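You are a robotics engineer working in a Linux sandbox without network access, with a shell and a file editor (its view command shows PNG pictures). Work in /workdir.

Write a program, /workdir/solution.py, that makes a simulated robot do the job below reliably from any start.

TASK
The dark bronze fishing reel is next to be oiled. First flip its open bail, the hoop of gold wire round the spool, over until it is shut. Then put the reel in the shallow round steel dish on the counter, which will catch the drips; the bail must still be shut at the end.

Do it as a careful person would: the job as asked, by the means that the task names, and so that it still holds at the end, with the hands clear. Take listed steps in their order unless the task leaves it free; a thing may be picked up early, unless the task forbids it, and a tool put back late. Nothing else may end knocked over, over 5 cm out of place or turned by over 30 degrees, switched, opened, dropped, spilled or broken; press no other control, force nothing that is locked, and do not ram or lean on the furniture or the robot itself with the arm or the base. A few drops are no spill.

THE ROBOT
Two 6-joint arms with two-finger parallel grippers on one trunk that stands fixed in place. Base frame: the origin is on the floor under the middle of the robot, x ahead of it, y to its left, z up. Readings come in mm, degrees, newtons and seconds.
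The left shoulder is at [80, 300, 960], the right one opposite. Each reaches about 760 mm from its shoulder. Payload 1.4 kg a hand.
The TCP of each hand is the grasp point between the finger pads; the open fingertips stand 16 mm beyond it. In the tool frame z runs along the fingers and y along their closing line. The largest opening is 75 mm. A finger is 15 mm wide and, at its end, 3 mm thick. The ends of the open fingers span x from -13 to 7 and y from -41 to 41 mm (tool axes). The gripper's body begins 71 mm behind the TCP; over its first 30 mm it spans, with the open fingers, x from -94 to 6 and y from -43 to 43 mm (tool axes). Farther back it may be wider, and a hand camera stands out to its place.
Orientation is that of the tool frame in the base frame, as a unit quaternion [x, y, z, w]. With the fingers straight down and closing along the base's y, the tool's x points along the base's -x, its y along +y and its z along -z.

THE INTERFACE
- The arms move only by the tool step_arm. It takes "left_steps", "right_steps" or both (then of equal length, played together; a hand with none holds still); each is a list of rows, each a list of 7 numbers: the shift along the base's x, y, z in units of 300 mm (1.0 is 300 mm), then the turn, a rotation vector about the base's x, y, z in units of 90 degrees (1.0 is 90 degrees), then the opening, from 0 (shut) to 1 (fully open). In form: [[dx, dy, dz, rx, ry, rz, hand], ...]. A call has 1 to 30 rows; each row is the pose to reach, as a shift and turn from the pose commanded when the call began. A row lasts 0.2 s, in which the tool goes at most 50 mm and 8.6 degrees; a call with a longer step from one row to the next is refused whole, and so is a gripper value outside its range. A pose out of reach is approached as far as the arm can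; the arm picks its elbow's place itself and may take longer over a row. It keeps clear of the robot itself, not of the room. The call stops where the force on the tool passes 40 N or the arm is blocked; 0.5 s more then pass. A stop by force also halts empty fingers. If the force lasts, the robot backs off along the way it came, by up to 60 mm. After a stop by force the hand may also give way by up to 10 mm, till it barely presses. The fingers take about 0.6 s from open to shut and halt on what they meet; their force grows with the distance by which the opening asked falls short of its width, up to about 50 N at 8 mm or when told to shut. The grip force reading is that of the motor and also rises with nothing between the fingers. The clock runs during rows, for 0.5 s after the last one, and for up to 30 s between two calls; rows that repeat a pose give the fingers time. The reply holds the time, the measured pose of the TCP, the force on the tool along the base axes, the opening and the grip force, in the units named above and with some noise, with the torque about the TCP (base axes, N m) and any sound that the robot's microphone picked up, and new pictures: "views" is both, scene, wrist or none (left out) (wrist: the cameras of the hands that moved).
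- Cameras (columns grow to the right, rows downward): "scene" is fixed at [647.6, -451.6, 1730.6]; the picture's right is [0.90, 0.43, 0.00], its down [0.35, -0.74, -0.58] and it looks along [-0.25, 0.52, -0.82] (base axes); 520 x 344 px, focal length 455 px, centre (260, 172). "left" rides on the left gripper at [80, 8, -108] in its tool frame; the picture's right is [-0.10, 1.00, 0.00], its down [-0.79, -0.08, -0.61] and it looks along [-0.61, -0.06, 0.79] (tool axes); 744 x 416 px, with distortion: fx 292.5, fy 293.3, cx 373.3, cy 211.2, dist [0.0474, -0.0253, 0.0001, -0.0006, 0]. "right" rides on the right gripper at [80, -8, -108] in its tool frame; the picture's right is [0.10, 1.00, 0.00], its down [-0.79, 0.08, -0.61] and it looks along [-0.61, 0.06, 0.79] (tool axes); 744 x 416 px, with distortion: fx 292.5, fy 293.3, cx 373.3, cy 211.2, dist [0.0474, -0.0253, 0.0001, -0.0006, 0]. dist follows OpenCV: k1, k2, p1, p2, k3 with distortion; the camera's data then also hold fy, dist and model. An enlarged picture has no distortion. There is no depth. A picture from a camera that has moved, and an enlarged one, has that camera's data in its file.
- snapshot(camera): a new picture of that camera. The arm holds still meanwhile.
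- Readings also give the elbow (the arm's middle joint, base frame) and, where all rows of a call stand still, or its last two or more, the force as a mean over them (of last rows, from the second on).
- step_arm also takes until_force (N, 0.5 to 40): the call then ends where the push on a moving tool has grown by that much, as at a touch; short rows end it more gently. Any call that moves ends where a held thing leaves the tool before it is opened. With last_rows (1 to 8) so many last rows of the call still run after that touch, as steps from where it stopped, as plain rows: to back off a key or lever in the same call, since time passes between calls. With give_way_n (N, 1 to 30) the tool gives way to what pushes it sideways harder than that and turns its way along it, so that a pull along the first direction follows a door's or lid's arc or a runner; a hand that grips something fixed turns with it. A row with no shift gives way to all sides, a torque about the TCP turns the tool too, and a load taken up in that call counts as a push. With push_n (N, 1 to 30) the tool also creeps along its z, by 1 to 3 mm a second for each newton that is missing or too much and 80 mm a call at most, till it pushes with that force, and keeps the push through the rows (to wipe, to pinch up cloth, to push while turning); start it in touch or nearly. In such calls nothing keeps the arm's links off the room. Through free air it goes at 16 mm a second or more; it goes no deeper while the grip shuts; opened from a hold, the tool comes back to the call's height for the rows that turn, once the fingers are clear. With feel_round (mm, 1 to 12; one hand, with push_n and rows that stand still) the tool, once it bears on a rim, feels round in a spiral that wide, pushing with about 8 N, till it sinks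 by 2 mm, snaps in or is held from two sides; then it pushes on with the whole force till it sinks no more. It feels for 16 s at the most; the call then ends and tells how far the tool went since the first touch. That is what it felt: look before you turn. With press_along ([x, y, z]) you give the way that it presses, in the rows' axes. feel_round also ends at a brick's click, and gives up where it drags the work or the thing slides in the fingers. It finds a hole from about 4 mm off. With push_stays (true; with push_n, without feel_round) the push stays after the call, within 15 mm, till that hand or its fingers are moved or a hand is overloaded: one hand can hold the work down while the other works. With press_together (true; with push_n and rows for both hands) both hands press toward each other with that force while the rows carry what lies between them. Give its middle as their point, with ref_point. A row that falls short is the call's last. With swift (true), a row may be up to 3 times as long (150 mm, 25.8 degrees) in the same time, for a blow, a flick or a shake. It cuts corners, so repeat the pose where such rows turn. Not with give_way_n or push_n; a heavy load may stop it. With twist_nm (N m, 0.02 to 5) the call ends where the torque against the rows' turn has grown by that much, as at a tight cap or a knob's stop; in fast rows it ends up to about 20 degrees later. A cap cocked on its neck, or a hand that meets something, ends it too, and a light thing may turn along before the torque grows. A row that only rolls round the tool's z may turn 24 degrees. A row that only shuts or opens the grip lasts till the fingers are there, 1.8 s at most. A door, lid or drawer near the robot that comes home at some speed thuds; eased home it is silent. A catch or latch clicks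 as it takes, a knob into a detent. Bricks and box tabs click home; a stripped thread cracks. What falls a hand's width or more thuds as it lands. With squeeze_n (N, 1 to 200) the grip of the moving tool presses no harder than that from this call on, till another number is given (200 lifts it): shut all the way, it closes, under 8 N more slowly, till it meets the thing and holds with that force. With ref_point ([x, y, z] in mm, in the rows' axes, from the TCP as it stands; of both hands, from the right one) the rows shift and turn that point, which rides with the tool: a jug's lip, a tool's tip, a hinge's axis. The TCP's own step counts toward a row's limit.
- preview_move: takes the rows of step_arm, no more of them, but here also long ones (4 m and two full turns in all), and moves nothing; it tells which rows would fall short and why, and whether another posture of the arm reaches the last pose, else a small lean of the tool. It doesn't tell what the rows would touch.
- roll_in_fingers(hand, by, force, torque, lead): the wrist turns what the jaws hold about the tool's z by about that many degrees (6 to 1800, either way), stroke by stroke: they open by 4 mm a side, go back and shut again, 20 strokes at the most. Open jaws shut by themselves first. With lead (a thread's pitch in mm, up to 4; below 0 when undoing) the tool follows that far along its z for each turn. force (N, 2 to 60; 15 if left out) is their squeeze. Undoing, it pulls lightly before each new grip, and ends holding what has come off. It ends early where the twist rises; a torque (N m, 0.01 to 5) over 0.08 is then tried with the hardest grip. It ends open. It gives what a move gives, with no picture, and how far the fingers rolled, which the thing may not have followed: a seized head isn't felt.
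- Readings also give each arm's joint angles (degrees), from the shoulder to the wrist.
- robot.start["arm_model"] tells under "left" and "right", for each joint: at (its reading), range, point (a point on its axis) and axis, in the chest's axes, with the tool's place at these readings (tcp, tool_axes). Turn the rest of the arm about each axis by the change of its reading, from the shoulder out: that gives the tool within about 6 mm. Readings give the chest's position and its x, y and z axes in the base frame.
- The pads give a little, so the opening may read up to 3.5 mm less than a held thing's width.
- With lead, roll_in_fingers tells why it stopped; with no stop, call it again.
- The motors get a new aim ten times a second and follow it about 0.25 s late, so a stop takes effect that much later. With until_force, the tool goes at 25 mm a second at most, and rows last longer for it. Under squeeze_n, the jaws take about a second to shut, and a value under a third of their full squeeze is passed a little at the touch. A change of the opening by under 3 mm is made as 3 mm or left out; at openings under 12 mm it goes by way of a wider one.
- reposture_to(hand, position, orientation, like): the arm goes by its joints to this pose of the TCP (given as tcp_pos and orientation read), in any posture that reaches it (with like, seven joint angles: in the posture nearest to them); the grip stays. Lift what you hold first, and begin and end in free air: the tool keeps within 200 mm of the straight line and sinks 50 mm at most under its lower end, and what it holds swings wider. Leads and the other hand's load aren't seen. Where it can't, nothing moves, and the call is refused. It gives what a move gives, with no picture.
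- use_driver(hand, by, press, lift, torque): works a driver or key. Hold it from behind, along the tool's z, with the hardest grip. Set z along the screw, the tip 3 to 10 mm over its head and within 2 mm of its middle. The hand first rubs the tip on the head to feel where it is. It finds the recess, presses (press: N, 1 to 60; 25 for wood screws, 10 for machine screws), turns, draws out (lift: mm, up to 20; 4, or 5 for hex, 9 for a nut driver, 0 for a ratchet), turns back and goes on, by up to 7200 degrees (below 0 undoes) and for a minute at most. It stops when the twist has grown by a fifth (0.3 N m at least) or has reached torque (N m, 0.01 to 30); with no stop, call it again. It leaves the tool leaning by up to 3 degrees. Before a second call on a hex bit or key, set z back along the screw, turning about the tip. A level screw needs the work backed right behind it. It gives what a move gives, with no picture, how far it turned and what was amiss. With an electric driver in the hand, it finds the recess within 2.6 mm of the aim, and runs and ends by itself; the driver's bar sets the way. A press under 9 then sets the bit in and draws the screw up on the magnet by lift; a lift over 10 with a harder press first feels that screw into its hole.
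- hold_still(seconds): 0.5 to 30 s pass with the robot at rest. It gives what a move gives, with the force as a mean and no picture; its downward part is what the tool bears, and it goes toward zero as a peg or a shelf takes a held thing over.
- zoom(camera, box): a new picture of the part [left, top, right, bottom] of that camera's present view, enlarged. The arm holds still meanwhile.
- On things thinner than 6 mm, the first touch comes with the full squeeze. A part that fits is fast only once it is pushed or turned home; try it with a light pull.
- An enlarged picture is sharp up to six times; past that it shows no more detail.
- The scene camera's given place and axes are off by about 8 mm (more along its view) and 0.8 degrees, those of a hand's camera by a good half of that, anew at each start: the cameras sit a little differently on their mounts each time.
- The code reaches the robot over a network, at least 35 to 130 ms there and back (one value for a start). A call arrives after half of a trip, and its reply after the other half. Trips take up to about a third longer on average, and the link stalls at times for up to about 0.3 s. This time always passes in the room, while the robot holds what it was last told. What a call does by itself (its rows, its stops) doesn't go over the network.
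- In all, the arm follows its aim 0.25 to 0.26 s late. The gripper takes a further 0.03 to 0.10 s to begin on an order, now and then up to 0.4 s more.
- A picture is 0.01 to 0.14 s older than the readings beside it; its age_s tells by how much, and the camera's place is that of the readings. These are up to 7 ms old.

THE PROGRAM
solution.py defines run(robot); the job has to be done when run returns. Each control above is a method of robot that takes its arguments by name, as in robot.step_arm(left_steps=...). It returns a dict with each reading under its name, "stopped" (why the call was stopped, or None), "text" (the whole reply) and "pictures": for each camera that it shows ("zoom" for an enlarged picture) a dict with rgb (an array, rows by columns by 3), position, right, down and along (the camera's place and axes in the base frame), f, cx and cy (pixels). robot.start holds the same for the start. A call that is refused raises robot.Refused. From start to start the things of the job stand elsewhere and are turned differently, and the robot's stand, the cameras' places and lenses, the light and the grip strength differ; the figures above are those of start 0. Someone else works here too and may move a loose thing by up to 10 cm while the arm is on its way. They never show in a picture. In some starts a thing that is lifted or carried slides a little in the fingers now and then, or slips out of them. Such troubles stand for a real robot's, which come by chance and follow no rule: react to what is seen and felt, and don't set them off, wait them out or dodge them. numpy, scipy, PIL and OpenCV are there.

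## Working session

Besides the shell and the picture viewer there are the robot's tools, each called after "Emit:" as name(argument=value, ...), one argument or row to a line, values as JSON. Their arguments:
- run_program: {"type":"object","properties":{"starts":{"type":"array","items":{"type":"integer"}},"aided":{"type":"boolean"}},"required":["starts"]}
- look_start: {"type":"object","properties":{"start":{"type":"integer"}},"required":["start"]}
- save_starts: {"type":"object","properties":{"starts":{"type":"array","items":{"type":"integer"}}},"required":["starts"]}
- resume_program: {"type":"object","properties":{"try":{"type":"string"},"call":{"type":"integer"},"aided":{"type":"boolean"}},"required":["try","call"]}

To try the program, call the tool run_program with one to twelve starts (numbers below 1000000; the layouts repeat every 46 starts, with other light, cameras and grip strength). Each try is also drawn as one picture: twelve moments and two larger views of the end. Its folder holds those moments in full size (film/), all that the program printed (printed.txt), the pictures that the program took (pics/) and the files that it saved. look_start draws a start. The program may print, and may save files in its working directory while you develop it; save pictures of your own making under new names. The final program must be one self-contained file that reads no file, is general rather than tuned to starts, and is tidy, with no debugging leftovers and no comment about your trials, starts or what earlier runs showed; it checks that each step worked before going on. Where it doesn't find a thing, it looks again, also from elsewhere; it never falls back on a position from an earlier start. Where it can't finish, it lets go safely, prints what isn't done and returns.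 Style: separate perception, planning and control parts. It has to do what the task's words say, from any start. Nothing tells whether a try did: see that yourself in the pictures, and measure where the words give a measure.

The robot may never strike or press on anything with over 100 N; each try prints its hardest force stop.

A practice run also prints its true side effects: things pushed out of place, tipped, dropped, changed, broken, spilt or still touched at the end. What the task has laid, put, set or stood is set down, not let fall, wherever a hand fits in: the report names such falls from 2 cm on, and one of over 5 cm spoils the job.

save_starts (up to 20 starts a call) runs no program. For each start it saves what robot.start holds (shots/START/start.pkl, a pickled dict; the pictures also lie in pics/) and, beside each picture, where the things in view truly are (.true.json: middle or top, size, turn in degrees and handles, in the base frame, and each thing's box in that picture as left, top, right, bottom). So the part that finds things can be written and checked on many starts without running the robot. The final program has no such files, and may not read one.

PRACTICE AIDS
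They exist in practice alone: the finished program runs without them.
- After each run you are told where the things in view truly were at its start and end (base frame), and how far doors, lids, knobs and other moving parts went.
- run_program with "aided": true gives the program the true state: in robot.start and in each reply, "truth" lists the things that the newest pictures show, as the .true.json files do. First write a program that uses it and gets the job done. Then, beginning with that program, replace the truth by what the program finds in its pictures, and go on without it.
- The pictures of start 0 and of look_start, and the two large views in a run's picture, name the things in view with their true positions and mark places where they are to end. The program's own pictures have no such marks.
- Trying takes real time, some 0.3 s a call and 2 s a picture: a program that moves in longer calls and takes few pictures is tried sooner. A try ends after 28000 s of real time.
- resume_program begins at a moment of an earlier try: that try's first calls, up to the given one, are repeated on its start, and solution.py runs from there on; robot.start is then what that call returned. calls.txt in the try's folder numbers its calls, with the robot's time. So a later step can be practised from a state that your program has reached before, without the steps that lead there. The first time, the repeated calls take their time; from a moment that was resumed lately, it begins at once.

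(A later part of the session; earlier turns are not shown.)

Emit:
run_program(
  starts=[300,301,302,303,304,305,306,307,308,309,310,311],
)

```text
start 300: the program ran to its end; ended at 159 s after 77 calls; force stops 0; side effects: none; picture: runs/030_start300/film.png
truly, at the start (base frame, mm): bronze reel bail middle [581.0, 207.0, 987.0], turned to 118.0 degrees (shut 0.0, open 118.0); bronze reel middle [513.0, 232.0, 949.0], turned -156.0 degrees; parts dish middle [460.0, -247.0, 911.0], turned 173.0 degrees; bronze reel rotor middle [540.0, 204.0, 960.0], turned to -1.7 degrees (shut 0.0, open 360.0); bronze reel spool middle [553.0, 214.0, 980.0], turned -156.0 degrees; bronze reel drag knob middle [567.0, 226.0, 1002.0], turned -156.0 degrees; bronze reel crank middle [562.0, 212.0, 917.0], turned to -0.3 degrees (shut 0.0, open 360.0); bronze reel grip middle [612.0, 234.0, 917.0], turned to 1.9 degrees (shut 0.0, open 360.0)
truly, at the end (base frame, mm): bronze reel bail middle [486.0, -250.0, 1003.0], turned to -0.0 degrees (shut 0.0, open 118.0); bronze reel middle [436.0, -227.0, 951.0], turned -140.0 degrees; parts dish middle [460.0, -247.0, 911.0], turned 173.0 degrees; bronze reel spool middle [479.0, -229.0, 982.0], turned -140.0 degrees; bronze reel drag knob middle [488.0, -212.0, 1003.0], turned -140.0 degrees; bronze reel rotor middle [471.0, -245.0, 963.0], turned to -3.3 degrees (shut 0.0, open 360.0); bronze reel crank middle [489.0, -233.0, 920.0], turned to -0.6 degrees (shut 0.0, open 360.0)
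truly, parts that move: bronze reel bail turns from 0 (shut) to 118 (open) degrees: 118 at the start, -0 to 118 on the way, -0 at the end; bronze reel rotor turns from 0 (shut) to 360 (open) degrees: -1.7 at the start, -3.7 to -1.7 on the way, -3.3 at the end; bronze reel crank turns from 0 (shut) to 360 (open) degrees: -0.3 at the start, -0.7 to -0.3 on the way, -0.6 at the end; bronze reel grip turns from 0 (shut) to 360 (open) degrees: 1.9 at the start, 1.9 to 17.6 on the way, 17.2 at the end; small silver reel rotor turns from 0 (shut) to 360 (open) degrees: -0 at the start, -0 to -0 on the way, -0 at the end; small silver reel crank turns from 0 (shut) to 360 (open) degrees: -0 at the start, -0 to -0 on the way, -0 at the end; small silver reel grip turns from 0 (shut) to 360 (open) degrees: 0 at the start, 0 to 0 on the way, 0 at the end; small silver reel bail turns from 0 (shut) to 118 (open) degrees: -0 at the start, -0 to -0 on the way, -0 at the end
Done: the bail is shut and the reel lies in the dish.
Fl(74,14) Ll(74,27) calls 77 t 158 cpu 52 fails 1

start 301: the program ran to its end; ended at 161 s after 77 calls; force stops 0; side effects: none; picture: runs/030_start301/film.png
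truly, at the start (base frame, mm): bronze reel bail middle [682.0, 167.0, 986.0], turned to 118.0 degrees (shut 0.0, open 118.0); bronze reel middle [610.0, 175.0, 949.0], turned -143.0 degrees; parts dish middle [593.0, -136.0, 911.0], turned -37.0 degrees; bronze reel rotor middle [642.0, 154.0, 960.0], turned to -2.8 degrees (shut 0.0, open 360.0); bronze reel spool middle [652.0, 167.0, 980.0], turned -143.0 degrees; bronze reel drag knob middle [663.0, 182.0, 1002.0], turned -143.0 degrees
truly, at the end (base frame, mm): bronze reel bail middle [618.0, -133.0, 1004.0], turned to -0.0 degrees (shut 0.0, open 118.0); bronze reel middle [567.0, -120.0, 951.0], turned -129.0 degrees; parts dish middle [593.0, -136.0, 911.0], turned -37.0 degrees
truly, parts that move: bronze reel bail turns from 0 (shut) to 118 (open) degrees: 118 at the start, -0 to 118 on the way, -0 at the end; bronze reel rotor turns from 0 (shut) to 360 (open) degrees: -2.8 at the start, -3.5 to -1 on the way, -1 at the end; small silver reel rotor turns from 0 (shut) to 360 (open) degrees: -0 at the start, -0 to -0 on the way, -0 at the end; bronze reel anti-reverse switch turns from -22 (shut) to 22 (open) degrees: -22 at the start, -22 to -22 on the way, -22 at the end; bronze reel crank turns from 0 (shut) to 360 (open) degrees: -0.5 at the start, -0.7 to -0.2 on the way, -0.2 at the end; bronze reel grip turns from 0 (shut) to 360 (open) degrees: 1.9 at the start, 1.9 to 7.6 on the way, 7.6 at the end; small silver reel bail turns from 0 (shut) to 118 (open) degrees: -0 at the start, -0 to -0 on the way, -0 at the end; small silver reel crank turns from 0 (shut) to 360 (open) degrees: -0 at the start, -0 to -0 on the way, -0 at the end
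Done: the bail is shut and the reel lies in the dish.
Fl(71,11) Ll(67,21) calls 77 t 160 cpu 55 fails 0

start 302: the program ran to its end; ended at 214 s after 107 calls; force stops 0; side effects: none; picture: runs/030_start302/film.png
truly, at the start (base frame, mm): bronze reel bail middle [644.0, 117.0, 986.0], turned to 118.0 degrees (shut 0.0, open 118.0); bronze reel middle [632.0, 189.0, 949.0], turned 143.0 degrees; parts dish middle [530.0, -162.0, 911.0], turned -114.0 degrees; bronze reel anti-reverse switch middle [592.0, 138.0, 944.0], turned to -22.0 degrees (shut -22.0, open 22.0); bronze reel rotor middle [621.0, 152.0, 960.0], turned to -2.8 degrees (shut 0.0, open 360.0); bronze reel spool middle [636.0, 146.0, 980.0], turned 143.0 degrees; bronze reel drag knob middle [653.0, 139.0, 1002.0], turned 143.0 degrees; bronze reel crank middle [638.0, 137.0, 917.0], turned to -0.5 degrees (shut 0.0, open 360.0); bronze reel grip middle [683.0, 104.0, 917.0], turned to 1.9 degrees (shut 0.0, open 360.0)
truly, at the end (base frame, mm): bronze reel bail middle [505.0, -180.0, 1003.0], turned to -0.0 degrees (shut 0.0, open 118.0); bronze reel middle [556.0, -163.0, 951.0], turned 83.0 degrees; parts dish middle [530.0, -162.0, 911.0], turned -114.0 degrees; bronze reel drag knob middle [529.0, -210.0, 1003.0], turned 83.0 degrees; bronze reel spool middle [524.0, -191.0, 982.0], turned 83.0 degrees; bronze reel grip middle [510.0, -250.0, 917.0], turned to 4.8 degrees (shut 0.0, open 360.0); bronze reel rotor middle [519.0, -174.0, 963.0], turned to -2.9 degrees (shut 0.0, open 360.0); bronze reel anti-reverse switch middle [491.0, -157.0, 950.0], turned to -22.0 degrees (shut -22.0, open 22.0); bronze reel crank middle [514.0, -195.0, 920.0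], turned to -0.6 degrees (shut 0.0, open 360.0)
truly, parts that move: bronze reel bail turns from 0 (shut) to 118 (open) degrees: 118 at the start, -0 to 118 on the way, -0 at the end; bronze reel anti-reverse switch turns from -22 (shut) to 22 (open) degrees: -22 at the start, -22 to -22 on the way, -22 at the end; bronze reel rotor turns from 0 (shut) to 360 (open) degrees: -2.8 at the start, -3.5 to -2.8 on the way, -2.9 at the end; bronze reel crank turns from 0 (shut) to 360 (open) degrees: -0.5 at the start, -0.7 to -0.5 on the way, -0.6 at the end; bronze reel grip turns from 0 (shut) to 360 (open) degrees: 1.9 at the start, 1.5 to 4.8 on the way, 4.8 at the end; small silver reel rotor turns from 0 (shut) to 360 (open) degrees: -0 at the start, -0 to -0 on the way, -0 at the end; small silver reel bail turns from 0 (shut) to 118 (open) degrees: -0 at the start, -0 to -0 on the way, -0 at the end; small silver reel crank turns from 0 (shut) to 360 (open) degrees: -0 at the start, -0 to -0 on the way, -0 at the end
Done: the bail is shut and the reel lies in the dish.
Tl(179,17) Fr(-41,11) Lr(-64,40) calls 107 t 213 cpu 78 fails 0

start 303: the program ran to its end; ended at 142 s after 65 calls; force stops 0; side effects: none; picture: runs/030_start303/film.png
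truly, at the start (base frame, mm): bronze reel bail middle [696.0, 130.0, 987.0], turned to 118.0 degrees (shut 0.0, open 118.0); bronze reel middle [709.0, 202.0, 949.0], turned 124.0 degrees; parts dish middle [676.0, -205.0, 911.0], turned -126.0 degrees; bronze reel rotor middle [686.0, 170.0, 960.0], turned to -1.7 degrees (shut 0.0, open 360.0); bronze reel spool middle [698.0, 160.0, 980.0], turned 124.0 degrees
truly, at the end (base frame, mm): bronze reel bail middle [678.0, -51.0, 991.0], turned to 118.0 degrees (shut 0.0, open 118.0); bronze reel middle [694.0, 18.0, 949.0], turned 126.0 degrees; parts dish middle [676.0, -205.0, 911.0], turned -126.0 degrees
truly, parts that move: bronze reel bail turns from 0 (shut) to 118 (open) degrees: 118 at the start, 118 to 118 on the way, 118 at the end; bronze reel rotor turns from 0 (shut) to 360 (open) degrees: -1.7 at the start, -2.8 to 14.8 on the way, 14.7 at the end; small silver reel rotor turns from 0 (shut) to 360 (open) degrees: -0 at the start, -0 to -0 on the way, -0 at the end; small silver reel bail turns from 0 (shut) to 118 (open) degrees: -0 at the start, -0 to -0 on the way, -0 at the end; small silver reel crank turns from 0 (shut) to 360 (open) degrees: -0 at the start, -0 to -0 on the way, -0 at the end; small silver reel grip turns from 0 (shut) to 360 (open) degrees: 0 at the start, 0 to 0 on the way, 0 at the end; bronze reel anti-reverse switch turns from -22 (shut) to 22 (open) degrees: -22 at the start, -22 to -22 on the way, -22 at the end; bronze reel crank turns from 0 (shut) to 360 (open) degrees: -0.3 at the start, -0.5 to 2.8 on the way, 2.8 at the end
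Setback: neither hand gets at the reel
Setback: neither hand gets at the reel
Setback: neither hand gets at the reel
Setback: neither hand gets at the reel
Not done: shutting the bail and putting the reel in the dish
Tl(179,17) calls 65 t 131 cpu 73 fails 2

start 304: the program ran to its end; ended at 153 s after 76 calls; force stops 0; side effects: none; picture: runs/030_start304/film.png
truly, at the start (base frame, mm): bronze reel bail middle [418.0, 10.0, 987.0], turned to 118.0 degrees (shut 0.0, open 118.0); bronze reel middle [489.0, -6.0, 949.0], turned 32.0 degrees; parts dish middle [506.0, -229.0, 911.0], turned -18.0 degrees; bronze reel anti-reverse switch middle [456.0, 51.0, 944.0], turned to -22.0 degrees (shut -22.0, open 22.0); bronze reel rotor middle [459.0, 19.0, 960.0], turned to -1.7 degrees (shut 0.0, open 360.0); bronze reel spool middle [448.0, 7.0, 980.0], turned 32.0 degrees; bronze reel drag knob middle [435.0, -7.0, 1002.0], turned 32.0 degrees; bronze reel crank middle [438.0, 8.0, 917.0], turned to -0.3 degrees (shut 0.0, open 360.0); bronze reel grip middle [392.0, -21.0, 917.0], turned to 1.9 degrees (shut 0.0, open 360.0)
truly, at the end (base frame, mm): bronze reel bail middle [474.0, -220.0, 1003.0], turned to -0.0 degrees (shut 0.0, open 118.0); bronze reel middle [519.0, -251.0, 951.0], turned 30.0 degrees; parts dish middle [505.0, -229.0, 911.0], turned -18.0 degrees; bronze reel drag knob middle [465.0, -257.0, 1003.0], turned 30.0 degrees; bronze reel spool middle [477.0, -241.0, 982.0], turned 30.0 degrees; bronze reel grip middle [422.0, -266.0, 917.0], turned to 2.6 degrees (shut 0.0, open 360.0); bronze reel rotor middle [488.0, -228.0, 963.0], turned to -3.4 degrees (shut 0.0, open 360.0); bronze reel crank middle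 [468.0, -236.0, 920.0], turned to -0.7 degrees (shut 0.0, open 360.0); bronze reel anti-reverse switch middle [485.0, -195.0, 950.0], turned to -22.0 degrees (shut -22.0, open 22.0)
truly, parts that move: bronze reel bail turns from 0 (shut) to 118 (open) degrees: 118 at the start, -0 to 118 on the way, -0 at the end; bronze reel anti-reverse switch turns from -22 (shut) to 22 (open) degrees: -22 at the start, -22 to -22 on the way, -22 at the end; bronze reel rotor turns from 0 (shut) to 360 (open) degrees: -1.7 at the start, -3.7 to -1.7 on the way, -3.4 at the end; bronze reel crank turns from 0 (shut) to 360 (open) degrees: -0.3 at the start, -0.7 to -0.3 on the way, -0.7 at the end; bronze reel grip turns from 0 (shut) to 360 (open) degrees: 1.9 at the start, 1.9 to 2.6 on the way, 2.6 at the end; large silver reel bail turns from 0 (shut) to 118 (open) degrees: -0 at the start, -0 to -0 on the way, -0 at the end; medium silver reel rotor turns from 0 (shut) to 360 (open) degrees: -0 at the start, -0 to -0 on the way, -0 at the end; medium silver reel bail turns from 0 (shut) to 118 (open) degrees: -0 at the start, -0 to -0 on the way, -0 at the end
Done: the bail is shut and the reel lies in the dish.
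Fr(7,33) Lr(0,50) calls 76 t 152 cpu 56 fails 0

start 305: the program ran to its end; ended at 163 s after 75 calls; force stops 0; side effects: none; picture: runs/030_start305/film.png
truly, at the start (base frame, mm): bronze reel bail middle [613.0, 206.0, 987.0], turned to 118.0 degrees (shut 0.0, open 118.0); bronze reel middle [544.0, 183.0, 949.0], turned -116.0 degrees; parts dish middle [407.0, -186.0, 911.0], turned -116.0 degrees; bronze reel drag knob middle [589.0, 212.0, 1002.0], turned -116.0 degrees; bronze reel spool middle [586.0, 194.0, 980.0], turned -116.0 degrees; bronze reel rotor middle [583.0, 178.0, 960.0], turned to -0.7 degrees (shut 0.0, open 360.0); bronze reel crank middle [595.0, 198.0, 917.0], turned to -0.1 degrees (shut 0.0, open 360.0); bronze reel grip middle [619.0, 247.0, 917.0], turned to 3.7 degrees (shut 0.0, open 360.0); bronze reel anti-reverse switch middle [602.0, 152.0, 944.0], turned to -22.0 degrees (shut -22.0, open 22.0)
truly, at the end (base frame, mm): bronze reel bail middle [438.0, -182.0, 1003.0], turned to -0.0 degrees (shut 0.0, open 118.0); bronze reel middle [384.0, -177.0, 951.0], turned -120.0 degrees; parts dish middle [407.0, -186.0, 911.0], turned -116.0 degrees; bronze reel spool middle [425.0, -165.0, 982.0], turned -120.0 degrees; bronze reel rotor middle [422.0, -182.0, 963.0], turned to -3.5 degrees (shut 0.0, open 360.0); bronze reel drag knob middle [428.0, -146.0, 1003.0], turned -120.0 degrees; bronze reel anti-reverse switch middle [441.0, -210.0, 950.0], turned to -22.0 degrees (shut -22.0, open 22.0); bronze reel crank middle [435.0, -165.0, 920.0], turned to -0.7 degrees (shut 0.0, open 360.0); bronze reel grip middle [460.0, -117.0, 917.0], turned to 4.2 degrees (shut 0.0, open 360.0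)
truly, parts that move: bronze reel bail turns from 0 (shut) to 118 (open) degrees: 118 at the start, -0 to 118 on the way, -0 at the end; bronze reel rotor turns from 0 (shut) to 360 (open) degrees: -0.7 at the start, -3.5 to -0.7 on the way, -3.5 at the end; bronze reel crank turns from 0 (shut) to 360 (open) degrees: -0.1 at the start, -0.7 to -0.1 on the way, -0.7 at the end; bronze reel grip turns from 0 (shut) to 360 (open) degrees: 3.7 at the start, 3.7 to 4.4 on the way, 4.2 at the end; bronze reel anti-reverse switch turns from -22 (shut) to 22 (open) degrees: -22 at the start, -22 to -22 on the way, -22 at the end; small silver reel rotor turns from 0 (shut) to 360 (open) degrees: -0 at the start, -0 to -0 on the way, -0 at the end; small silver reel bail turns from 0 (shut) to 118 (open) degrees: -0 at the start, -0 to -0 on the way, -0 at the end; small silver reel crank turns from 0 (shut) to 360 (open) degrees: -0 at the start, -0 to -0 on the way, -0 at the end
Done: the bail is shut and the reel lies in the dish.
Fl(33,24) Ll(61,37) calls 75 t 162 cpu 53 fails 0

start 306: the program ran to its end; ended at 160 s after 78 calls; force stops 0; side effects: none; picture: runs/030_start306/film.png
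truly, at the start (base frame, mm): bronze reel bail middle [513.0, 180.0, 987.0], turned to 118.0 degrees (shut 0.0, open 118.0); bronze reel middle [561.0, 125.0, 949.0], turned -4.0 degrees; parts dish middle [535.0, -68.0, 911.0], turned -173.0 degrees; bronze reel grip middle [473.0, 169.0, 917.0], turned to 1.9 degrees (shut 0.0, open 360.0); bronze reel crank middle [528.0, 166.0, 917.0], turned to -0.3 degrees (shut 0.0, open 360.0); bronze reel spool middle [535.0, 159.0, 980.0], turned -4.0 degrees; bronze reel rotor middle [551.0, 163.0, 960.0], turned to -1.7 degrees (shut 0.0, open 360.0); bronze reel drag knob middle [517.0, 155.0, 1002.0], turned -4.0 degrees
truly, at the end (base frame, mm): bronze reel bail middle [516.0, -40.0, 1003.0], turned to -0.0 degrees (shut 0.0, open 118.0); bronze reel middle [531.0, -92.0, 951.0], turned -9.0 degrees; parts dish middle [535.0, -68.0, 911.0], turned -173.0 degrees
truly, parts that move: bronze reel bail turns from 0 (shut) to 118 (open) degrees: 118 at the start, -0 to 118 on the way, -0 at the end; bronze reel grip turns from 0 (shut) to 360 (open) degrees: 1.9 at the start, 1.9 to 3.1 on the way, 3.1 at the end; bronze reel crank turns from 0 (shut) to 360 (open) degrees: -0.3 at the start, -0.7 to -0.3 on the way, -0.7 at the end; bronze reel rotor turns from 0 (shut) to 360 (open) degrees: -1.7 at the start, -3.5 to -1.7 on the way, -3.5 at the end; small silver reel rotor turns from 0 (shut) to 360 (open) degrees: -0 at the start, -0 to -0 on the way, -0 at the end; bronze reel anti-reverse switch turns from -22 (shut) to 22 (open) degrees: -22 at the start, -22 to -22 on the way, -22 at the end
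Done: the bail is shut and the reel lies in the dish.
Fr(30,13) Ll(-64,40) calls 78 t 159 cpu 57 fails 0

start 307: the program ran to its end; ended at 162 s after 73 calls; force stops 0; side effects: none; picture: runs/030_start307/film.png
truly, at the start (base frame, mm): bronze reel bail middle [645.0, 44.0, 987.0], turned to 118.0 degrees (shut 0.0, open 118.0); bronze reel middle [572.0, 49.0, 949.0], turned -140.0 degrees; parts dish middle [576.0, -201.0, 911.0], turned 21.0 degrees; bronze reel drag knob middle [625.0, 58.0, 1002.0], turned -140.0 degrees; bronze reel spool middle [615.0, 43.0, 980.0], turned -140.0 degrees; bronze reel rotor middle [606.0, 29.0, 960.0], turned to -1.4 degrees (shut 0.0, open 360.0); bronze reel anti-reverse switch middle [613.0, -2.0, 944.0], turned to -22.0 degrees (shut -22.0, open 22.0)
truly, at the end (base frame, mm): bronze reel bail middle [574.0, -179.0, 1003.0], turned to -0.0 degrees (shut 0.0, open 118.0); bronze reel middle [529.0, -210.0, 951.0], turned -81.0 degrees; parts dish middle [576.0, -201.0, 911.0], turned 21.0 degrees; bronze reel drag knob middle [542.0, -158.0, 1003.0], turned -81.0 degrees; bronze reel spool middle [553.0, -175.0, 982.0], turned -81.0 degrees; bronze reel rotor middle [562.0, -190.0, 963.0], turned to -2.9 degrees (shut 0.0, open 360.0)
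truly, parts that move: bronze reel bail turns from 0 (shut) to 118 (open) degrees: 118 at the start, -0 to 118 on the way, -0 at the end; bronze reel rotor turns from 0 (shut) to 360 (open) degrees: -1.4 at the start, -3.6 to -1.4 on the way, -2.9 at the end; bronze reel anti-reverse switch turns from -22 (shut) to 22 (open) degrees: -22 at the start, -22 to -22 on the way, -22 at the end; small silver reel rotor turns from 0 (shut) to 360 (open) degrees: -0 at the start, -0 to -0 on the way, -0 at the end; small silver reel bail turns from 0 (shut) to 118 (open) degrees: -0 at the start, -0 to -0 on the way, -0 at the end; small silver reel crank turns from 0 (shut) to 360 (open) degrees: -0 at the start, -0 to -0 on the way, -0 at the end; small silver reel grip turns from 0 (shut) to 360 (open) degrees: 0 at the start, 0 to 0 on the way, 0 at the end; bronze reel crank turns from 0 (shut) to 360 (open) degrees: -0.3 at the start, -0.7 to -0.3 on the way, -0.6 at the end
Done: the bail is shut and the reel lies in the dish.
Fl(58,4) Ll(61,15) calls 73 t 161 cpu 55 fails 0

start 308: the program ran to its end; ended at 239 s after 111 calls; force stops 0; side effects: none; picture: runs/030_start308/film.png
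truly, at the start (base frame, mm): bronze reel bail middle [592.0, 82.0, 986.0], turned to 118.0 degrees (shut 0.0, open 118.0); bronze reel middle [617.0, 150.0, 949.0], turned 114.0 degrees; parts dish middle [530.0, 30.0, 911.0], turned -100.0 degrees; bronze reel rotor middle [589.0, 123.0, 960.0], turned to -2.8 degrees (shut 0.0, open 360.0); bronze reel spool middle [599.0, 111.0, 980.0], turned 114.0 degrees; bronze reel drag knob middle [611.0, 97.0, 1002.0], turned 114.0 degrees; bronze reel grip middle [619.0, 52.0, 917.0], turned to 1.8 degrees (shut 0.0, open 360.0)
truly, at the end (base frame, mm): bronze reel bail middle [504.0, 32.0, 1005.0], turned to -0.0 degrees (shut 0.0, open 118.0); bronze reel middle [548.0, 11.0, 951.0], turned 41.0 degrees; parts dish middle [530.0, 30.0, 911.0], turned -100.0 degrees
truly, parts that move: bronze reel bail turns from 0 (shut) to 118 (open) degrees: 118 at the start, -0 to 118 on the way, -0 at the end; bronze reel rotor turns from 0 (shut) to 360 (open) degrees: -2.8 at the start, -2.8 to 10.3 on the way, 7.4 at the end; bronze reel grip turns from 0 (shut) to 360 (open) degrees: 1.8 at the start, 1.8 to 33.8 on the way, 33.8 at the end; bronze reel anti-reverse switch turns from -22 (shut) to 22 (open) degrees: -22 at the start, -22 to -22 on the way, -22 at the end; medium silver reel rotor turns from 0 (shut) to 360 (open) degrees: -0 at the start, -0 to -0 on the way, -0 at the end; medium silver reel bail turns from 0 (shut) to 118 (open) degrees: -0 at the start, -0 to -0 on the way, -0 at the end; medium silver reel crank turns from 0 (shut) to 360 (open) degrees: -0 at the start, -0 to -0 on the way, -0 at the end; large silver reel bail turns from 0 (shut) to 118 (open) degrees: -0 at the start, -0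 to -0 on the way, -0 at the end
Done: the bail is shut and the reel lies in the dish.
Sl(-97,25) Fr(-7,13) Ll(-64,40) calls 111 t 238 cpu 92 fails 0

start 309: the program ran to its end; ended at 208 s after 99 calls; force stops 0; side effects: none; picture: runs/030_start309/film.png
truly, at the start (base frame, mm): bronze reel bail middle [504.0, 52.0, 986.0], turned to 118.0 degrees (shut 0.0, open 118.0); bronze reel middle [568.0, 86.0, 949.0], turned 73.0 degrees; parts dish middle [486.0, -120.0, 911.0], turned 33.0 degrees; bronze reel anti-reverse switch middle [506.0, 108.0, 944.0], turned to -22.0 degrees (shut -22.0, open 22.0); bronze reel rotor middle [529.0, 85.0, 960.0], turned to -2.8 degrees (shut 0.0, open 360.0); bronze reel spool middle [529.0, 69.0, 980.0], turned 73.0 degrees; bronze reel drag knob middle [528.0, 50.0, 1002.0], turned 73.0 degrees; bronze reel crank middle [521.0, 63.0, 917.0], turned to -0.5 degrees (shut 0.0, open 360.0); bronze reel grip middle [505.0, 11.0, 917.0], turned to 1.9 degrees (shut 0.0, open 360.0)
truly, at the end (base frame, mm): bronze reel bail middle [458.0, -126.0, 1003.0], turned to -0.0 degrees (shut 0.0, open 118.0); bronze reel middle [512.0, -131.0, 951.0], turned 59.0 degrees; parts dish middle [486.0, -120.0, 911.0], turned 33.0 degrees; bronze reel drag knob middle [467.0, -162.0, 1003.0], turned 59.0 degrees; bronze reel spool middle [470.0, -143.0, 982.0], turned 59.0 degrees; bronze reel grip middle [434.0, -191.0, 917.0], turned to 3.6 degrees (shut 0.0, open 360.0); bronze reel rotor middle [473.0, -126.0, 963.0], turned to -3.2 degrees (shut 0.0, open 360.0); bronze reel crank middle [460.0, -143.0, 920.0], turned to -0.6 degrees (shut 0.0, open 360.0); bronze reel anti-reverse switch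 middle [455.0, -98.0, 950.0], turned to -22.0 degrees (shut -22.0, open 22.0)
truly, parts that move: bronze reel bail turns from 0 (shut) to 118 (open) degrees: 118 at the start, -0 to 118 on the way, -0 at the end; bronze reel anti-reverse switch turns from -22 (shut) to 22 (open) degrees: -22 at the start, -22 to -22 on the way, -22 at the end; bronze reel rotor turns from 0 (shut) to 360 (open) degrees: -2.8 at the start, -3.5 to -2.8 on the way, -3.2 at the end; bronze reel crank turns from 0 (shut) to 360 (open) degrees: -0.5 at the start, -0.7 to -0.5 on the way, -0.6 at the end; bronze reel grip turns from 0 (shut) to 360 (open) degrees: 1.9 at the start, 1.9 to 4 on the way, 3.6 at the end; small silver reel rotor turns from 0 (shut) to 360 (open) degrees: -0 at the start, -0 to -0 on the way, -0 at the end; small silver reel crank turns from 0 (shut) to 360 (open) degrees: -0 at the start, -0 to -0 on the way, -0 at the end; small silver reel grip turns from 0 (shut) to 360 (open) degrees: 0 at the start, 0 to 0 on the way, 0 at the end
Done: the bail is shut and the reel lies in the dish.
Fr(-14,17) Lr(-64,40) calls 99 t 208 cpu 89 fails 10

start 310: the program ran to its end; ended at 153 s after 75 calls; force stops 0; side effects: none; picture: runs/030_start310/film.png
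truly, at the start (base frame, mm): bronze reel bail middle [504.0, -14.0, 987.0], turned to 118.0 degrees (shut 0.0, open 118.0); bronze reel middle [575.0, -1.0, 949.0], turned 55.0 degrees; parts dish middle [504.0, -324.0, 911.0], turned 170.0 degrees; bronze reel anti-reverse switch middle [523.0, 38.0, 944.0], turned to -22.0 degrees (shut -22.0, open 22.0); bronze reel rotor middle [537.0, 10.0, 960.0], turned to -1.7 degrees (shut 0.0, open 360.0); bronze reel spool middle [532.0, -6.0, 980.0], turned 55.0 degrees; bronze reel drag knob middle [526.0, -23.0, 1002.0], turned 55.0 degrees; bronze reel crank middle [523.0, -8.0, 917.0], turned to -0.3 degrees (shut 0.0, open 360.0); bronze reel grip middle [492.0, -53.0, 917.0], turned to 1.9 degrees (shut 0.0, open 360.0)
truly, at the end (base frame, mm): bronze reel bail middle [471.0, -325.0, 1003.0], turned to -0.0 degrees (shut 0.0, open 118.0); bronze reel middle [523.0, -338.0, 951.0], turned 51.0 degrees; parts dish middle [504.0, -324.0, 911.0], turned 170.0 degrees; bronze reel drag knob middle [475.0, -363.0, 1003.0], turned 51.0 degrees; bronze reel spool middle [481.0, -344.0, 982.0], turned 51.0 degrees; bronze reel rotor middle [486.0, -327.0, 963.0], turned to -2.8 degrees (shut 0.0, open 360.0); bronze reel grip middle [438.0, -387.0, 917.0], turned to 6.2 degrees (shut 0.0, open 360.0); bronze reel anti-reverse switch middle [471.0, -297.0, 950.0], turned to -22.0 degrees (shut -22.0, open 22.0); bronze reel crank middle [470.0, -342.0, 920.0], turned to -0.5 degrees (shut 0.0, open 360.0)
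truly, parts that move: bronze reel bail turns from 0 (shut) to 118 (open) degrees: 118 at the start, -0 to 118 on the way, -0 at the end; bronze reel anti-reverse switch turns from -22 (shut) to 22 (open) degrees: -22 at the start, -22 to -22 on the way, -22 at the end; bronze reel rotor turns from 0 (shut) to 360 (open) degrees: -1.7 at the start, -3.5 to -1.7 on the way, -2.8 at the end; bronze reel crank turns from 0 (shut) to 360 (open) degrees: -0.3 at the start, -0.7 to -0.3 on the way, -0.5 at the end; bronze reel grip turns from 0 (shut) to 360 (open) degrees: 1.9 at the start, 1.9 to 6.2 on the way, 6.2 at the end; medium silver reel rotor turns from 0 (shut) to 360 (open) degrees: -0 at the start, -0 to -0 on the way, -0 at the end; large silver reel bail turns from 0 (shut) to 118 (open) degrees: -0 at the start, -0 to -0 on the way, -0 at the end; medium silver reel bail turns from 0 (shut) to 118 (open) degrees: -0 at the start, -0 to -0 on the way, -0 at the end
Done: the bail is shut and the reel lies in the dish.
Fr(-5,10) Lr(-64,40) calls 75 t 153 cpu 58 fails 0

start 311: the program ran to its end; ended at 209 s after 107 calls; force stops 0; side effects: none; picture: runs/030_start311/film.png
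truly, at the start (base frame, mm): bronze reel bail middle [659.0, 165.0, 986.0], turned to 118.0 degrees (shut 0.0, open 118.0); bronze reel middle [657.0, 237.0, 949.0], turned 136.0 degrees; parts dish middle [398.0, -127.0, 911.0], turned -29.0 degrees; bronze reel anti-reverse switch middle [610.0, 192.0, 944.0], turned to -22.0 degrees (shut -22.0, open 22.0); bronze reel rotor middle [641.0, 202.0, 960.0], turned to -2.8 degrees (shut 0.0, open 360.0); bronze reel spool middle [655.0, 194.0, 980.0], turned 136.0 degrees; bronze reel drag knob middle [671.0, 186.0, 1002.0], turned 136.0 degrees; bronze reel crank middle [656.0, 185.0, 917.0], turned to -0.5 degrees (shut 0.0, open 360.0); bronze reel grip middle [696.0, 147.0, 917.0], turned to 2.4 degrees (shut 0.0, open 360.0)
truly, at the end (base frame, mm): bronze reel bail middle [364.0, -211.0, 1003.0], turned to -0.0 degrees (shut 0.0, open 118.0); bronze reel middle [417.0, -198.0, 951.0], turned 80.0 degrees; parts dish middle [396.0, -195.0, 911.0], turned -28.0 degrees; bronze reel drag knob middle [387.0, -242.0, 1004.0], turned 80.0 degrees; bronze reel spool middle [383.0, -223.0, 982.0], turned 80.0 degrees; bronze reel grip middle [367.0, -282.0, 918.0], turned to 8.5 degrees (shut 0.0, open 360.0); bronze reel rotor middle [379.0, -206.0, 963.0], turned to -3.5 degrees (shut 0.0, open 360.0); bronze reel anti-reverse switch middle [352.0, -187.0, 949.0], turned to -22.0 degrees (shut -22.0, open 22.0); bronze reel crank middle [373.0, -228.0, 920.0], turned to -0.7 degrees (shut 0.0, open 360.0)
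truly, parts that move: bronze reel bail turns from 0 (shut) to 118 (open) degrees: 118 at the start, -0 to 118 on the way, -0 at the end; bronze reel anti-reverse switch turns from -22 (shut) to 22 (open) degrees: -22 at the start, -22 to -22 on the way, -22 at the end; bronze reel rotor turns from 0 (shut) to 360 (open) degrees: -2.8 at the start, -3.5 to -2.8 on the way, -3.5 at the end; bronze reel crank turns from 0 (shut) to 360 (open) degrees: -0.5 at the start, -0.7 to -0.5 on the way, -0.7 at the end; bronze reel grip turns from 0 (shut) to 360 (open) degrees: 2.4 at the start, 2.1 to 8.5 on the way, 8.5 at the end; small silver reel rotor turns from 0 (shut) to 360 (open) degrees: -0 at the start, -0 to -0 on the way, -0 at the end; medium silver reel rotor turns from 0 (shut) to 360 (open) degrees: -0 at the start, -0 to -0 on the way, -0 at the end; small silver reel crank turns from 0 (shut) to 360 (open) degrees: -0 at the start, -0 to -0 on the way, -0 at the end
Done: the bail is shut and the reel lies in the dish.
Tl(179,17) Fr(-41,11) Lr(-64,40) calls 107 t 208 cpu 71 fails 1
```

```bash
cd /workdir; for s in 303 307 309; do echo == $s; cat runs/030_start$s/notes.txt | cut -c1-160; done
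```

```text
== 303
c0 t0 survey 
c6 t13 find scene reel
   #0 c8 scene reel 0.70 922 ok bail 118 0 d [ 0.  -0.   5.9 -1.5 -0.   0. ] 
c8 t13 find scene dish
   #1 c10 scene dish 0.56 671 ok  d [ 0.1 -0.  -0.  -2.5  3.8  0. ] 
c11 t13 choose_step 
c11 t13 inspect left reel
   #2 c14 left left 0.76 256 ok  d  
   #3 c15 left reel 0.63 986 ok bail 118 0 d [ -0.1   0.1  -0.1  -2.3 -14.   -0.1] 
c15 t57 pick_up Tl(179,17)
c15 t57 set_grip (('left', 30.0), array([ 633.5,  226.2, 1068.2]))
   #4 c19 left reel 0.57 950 ok  d [ 0.5  0.2  0.2  1.   2.5 -0.1] 
c24 t72 set_grip (('left', 0), array([718.1, 229.5, 932.9]))
c27 t76 deliver 
   #5 c29 left reel 0.54 814 ok  d [ 1.2 -0.4  0.  -1.3 -2.6  0.4] 
   #6 c33 left reel 0.19 806 FAIL  d [0. 0. 0. 0. 0. 0.] 
   #7 c34 left reel 0.35 710 FAIL  d [0. 0. 0. 0. 0. 0.] 
   #8 c35 scene reel 0.65 438 ok bail 118 0 d [ 6.1 12.4 -5.  -2.1 -1.1 -7.5] 
   #9 c39 left reel 0.45 674 ok  d [ 2.4 -0.   1.1 -0.2 -8.3 -4.7] 
c39 t104 set_down (array([672.9,   0. , 957. ]), array([ -1.3,   0.2,  -0.3,   1.3,   4. , -49. ]))
c45 t112 set_grip (('left', 0, 9), array([703.8,  43.8, 953.5]))
c51 t118 set_grip (('left', 30.0), array([704.4,  45.2, 940.6]))
c52 t120 back_out 
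c52 t120 set_grip (('left', 30.0), array([704.4,  45.1, 940.1]))
c54 t123 survey 
c56 t130 set_grip (('left', 75.0), array([ 281.1,  404.3, 1213.5]))
   #10 c58 scene reel 0.65 976 ok bail 118 0 d [-6.5  5.9 -4.3  0.5  2.9  1.5] 
   #11 c59 scene dish 0.52 581 ok  d [ 0.  -0.  -0.  -0.  -0.2  0. ] 
c59 t131 choose_step 
SETBACK neither hand gets at the reel
c59 t131 survey 
   #12 c60 scene reel 0.66 987 ok bail 118 0 d [-0.2  0.2 -0.3 -0.5  0.6  0.5] 
   #13 c61 scene dish 0.52 578 ok  d [ 0.   0.   0.   0.1 -0.1  0. ] 
c61 t131 choose_step 
SETBACK neither hand gets at the reel
c61 t131 survey 
   #14 c62 scene reel 0.65 997 ok bail 118 0 d [-0.1  0.1 -0.1 -0.2  0.3  0.2] 
   #15 c63 scene dish 0.53 580 ok  d [ 0.   0.   0.   0.1 -0.1  0. ] 
c63 t131 choose_step 
SETBACK neither hand gets at the reel
c63 t131 survey 
   #16 c64 scene reel 0.65 991 ok bail 118 0 d [-0.   0.  -0.  -0.2  0.2  0.2] 
   #17 c65 scene dish 0.52 580 ok  d [ 0.   0.   0.   0.  -0.1  0. ] 
c65 t131 choose_step 
SETBACK neither hand gets at the reel
== 307
c0 t0 survey 
c6 t13 find scene reel
   #0 c8 scene reel 0.70 1162 ok bail 118 0 d [-0.5 -0.  -3.8 -3.3 -3.6  0. ] 
c8 t13 find scene dish
   #1 c10 scene dish 0.67 645 ok  d [-0.   0.   0.  -2.3  0.   0.1] 
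c11 t13 choose_step 
c11 t13 inspect left reel
   #2 c14 left left 0.84 255 ok  d  
   #3 c15 left reel 0.66 1018 ok bail 118 0 d [ 0.3  0.2 -0.5  9.8  5.5 -0. ] 
c15 t55 flip Fl(58,4)
   #4 c18 left left 0.85 235 ok  d  
   #5 c19 left reel 0.72 737 ok bail 118 0 d [ 0.3 -0.2  0.1  2.2 -0.2 -0.1] 
c19 t63 set_grip (('left', 0), array([616.8, 141.2, 976.7]))
c25 t75 back_out 
c25 t75 set_grip (('left', 0), array([ 606.9,   69.1, 1023.5]))
c27 t79 survey 
c29 t86 set_grip (('left', 75.0), array([ 281.3,  404.8, 1217.6]))
   #6 c31 scene reel 0.74 1102 ok bail 0 0 d [-0.3  0.1  0.5 -0.1  0.  -0.1] 
   #7 c32 scene dish 0.67 647 ok  d [ 0. -0. -0. -0. -0.  0.] 
c32 t88 choose_step 
c32 t88 inspect left dish
   #8 c36 left dish 0.54 638 ok  d [ 0.1  0.  -0.  -1.1  0.5  0.3] 
c36 t101 inspect left reel
   #9 c39 left reel 0.67 1178 ok bail 0 0 d [ 0.   0.1  0.1  0.  -0.6  0.6] 
c39 t107 pick_up Ll(61,15)
   #10 c42 left reel 0.70 812 ok bail 0 0 d [0.1 0.  0.4 0.2 0.7 0.2] 
c47 t120 set_grip (('left', 0), array([622.7,  50.7, 987.1]))
c50 t124 deliver 
   #11 c52 left reel 0.61 682 ok  d [ 0.5 -0.2 -1.5 -2.2 -0.3  0.2] 
   #12 c55 scene dish 0.42 333 ok  d [ 0.   0.  -0.   0.2  0.2  0. ] 
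   #13 c57 left reel 0.59 683 ok  d [-0.1  0.2 -0.2 -0.6 -0.4 -0.1] 
c57 t136 set_down (array([ 586.6, -191.7,  961. ]), array([  0.3,  -0.3,   0.6,   2.7,   1.4, -36.6]))
c65 t147 set_grip (('left', 75.0), array([ 567.9, -169.8,  991.1]))
c66 t148 back_out 
c66 t148 set_grip (('left', 75.0), array([ 567.6, -170.1,  991.1]))
c68 t152 survey 
   #14 c72 scene reel 0.71 1254 ok bail 0 0 d [ -0.4  -0.3  -1.7 -14.5   0.9  -0.9] 
   #15 c73 scene dish 0.58 373 ok  d [ 0.  -0.  -0.  -0.1 -0.2 -0. ] 
== 309
c0 t0 survey 
c6 t12 find scene reel
   #0 c8 scene reel 0.57 778 ok bail 118 0 d [ 0.1  0.3 -0.2 -5.2 -8.9  0. ] 
c8 t12 find scene dish
   #1 c10 scene dish 0.28 674 FAIL  d [0. 0. 0. 0. 0. 0.] 
   #2 c11 scene dish 0.20 700 FAIL  d [0. 0. 0. 0. 0. 0.] 
   #3 c12 scene dish 0.18 704 FAIL  d [0. 0. 0. 0. 0. 0.] 
c14 t35 find left dish
   #4 c16 left left 0.77 232 ok  d  
   #5 c17 left dish 0.57 635 ok  d [  0.1   0.1  -0.    7.  -25.8   0.1] 
c20 t41 choose_step 
c20 t41 inspect right reel
   #6 c23 right right 0.70 259 ok  d  
   #7 c24 right reel 0.59 1058 ok bail 118 0 d [ 0.4  0.  -0.5  0.4  8.8  0. ] 
c24 t70 flip Fr(-14,17)
   #8 c27 right right 0.83 231 ok  d  
   #9 c28 right reel 0.62 1287 ok bail 118 0 d [-0.5 -0.7  0.   0.4 -4.3 -0.3] 
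c28 t77 set_grip (('right', 0), array([494.4, -46.9, 990. ]))
c35 t88 back_out 
c35 t88 set_grip (('right', 0), array([ 525.9,   42.7, 1036.9]))
c37 t91 survey 
c39 t98 set_grip (('right', 75.0), array([ 282.5, -403.8, 1214.7]))
   #10 c41 scene reel 0.58 953 ok bail 0 0 d [ 0.1  0.6  0.5 -0.3  1.2  0. ] 
   #11 c42 scene dish 0.28 133 ok  d [-0.1 -0.1  0.  34.2  4.2  0. ] 
c42 t99 choose_step 
c42 t99 inspect right dish
   #12 c45 right dish 0.47 564 ok  d [  0.4  -0.2  -0.  -21.9   5.7   0.2] 
c45 t108 inspect right reel
   #13 c48 right reel 0.62 1060 ok bail 0 0 d [-0.1 -0.7  1.7 -2.1  6.5  0.7] 
c48 t112 pick_up Lr(-64,40)
   #14 c51 right reel 0.62 1034 ok bail 0 0 d [-0.  -0.7  0.9  0.2  1.2  0. ] 
c56 t124 set_grip (('right', 0), array([505.8,  82.3, 991.2]))
c59 t127 deliver 
   #15 c61 right reel 0.62 954 ok bail 0 0 d [-0.7 -2.2 -0.8  2.6 -1.8 -0.7] 
   #16 c64 right dish 0.37 161 ok  d [ 0.   0.  -0.   0.1 -0.3  0. ] 
   #17 c66 right reel 0.59 954 ok bail 0 0 d [-0.1  0.  -0.4  0.3 -0.1 -0.3] 
c66 t139 set_down (array([ 465.6, -103. ,  961. ]), array([ -0.1,  -0.1,   0.6,  -1.4,   0.9, -33.6]))
c74 t149 set_grip (('right', 75.0), array([ 456.8, -130.5,  998.8]))
c75 t150 back_out 
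c75 t150 set_grip (('right', 75.0), array([ 456.7, -130.1,  998.7]))
c77 t153 survey 
   #19 c80 scene reel 0.12 904 FAIL  d [0. 0. 0. 0. 0. 0.] 
c80 t157 find scene reel
   #21 c81 scene reel 0.12 1047 FAIL  d [0. 0. 0. 0. 0. 0.] 
   #22 c85 left left 0.87 246 ok  d  
   #23 c86 left reel 0.61 1157 ok bail 0 0 d [ 1.8  0.2 -2.8  6.5 -6.4 -1.3] 
   #24 c89 scene dish 0.00 0 FAIL  d [0. 0. 0. 0. 0. 0.] 
c89 t194 find scene dish
   #25 c90 scene dish 0.10 256 FAIL  d [0. 0. 0. 0. 0. 0.] 
   #26 c92 scene dish 0.21 670 FAIL  d [0. 0. 0. 0. 0. 0.] 
   #27 c93 scene dish 0.11 491 FAIL  d [0. 0. 0. 0. 0. 0.] 
   #28 c94 scene dish 0.18 689 FAIL  d [0. 0. 0. 0. 0. 0.] 
   #29 c97 left dish 0.60 365 ok  d [ 0.   0.   0.   2.1 -1.5  0. ] 
```

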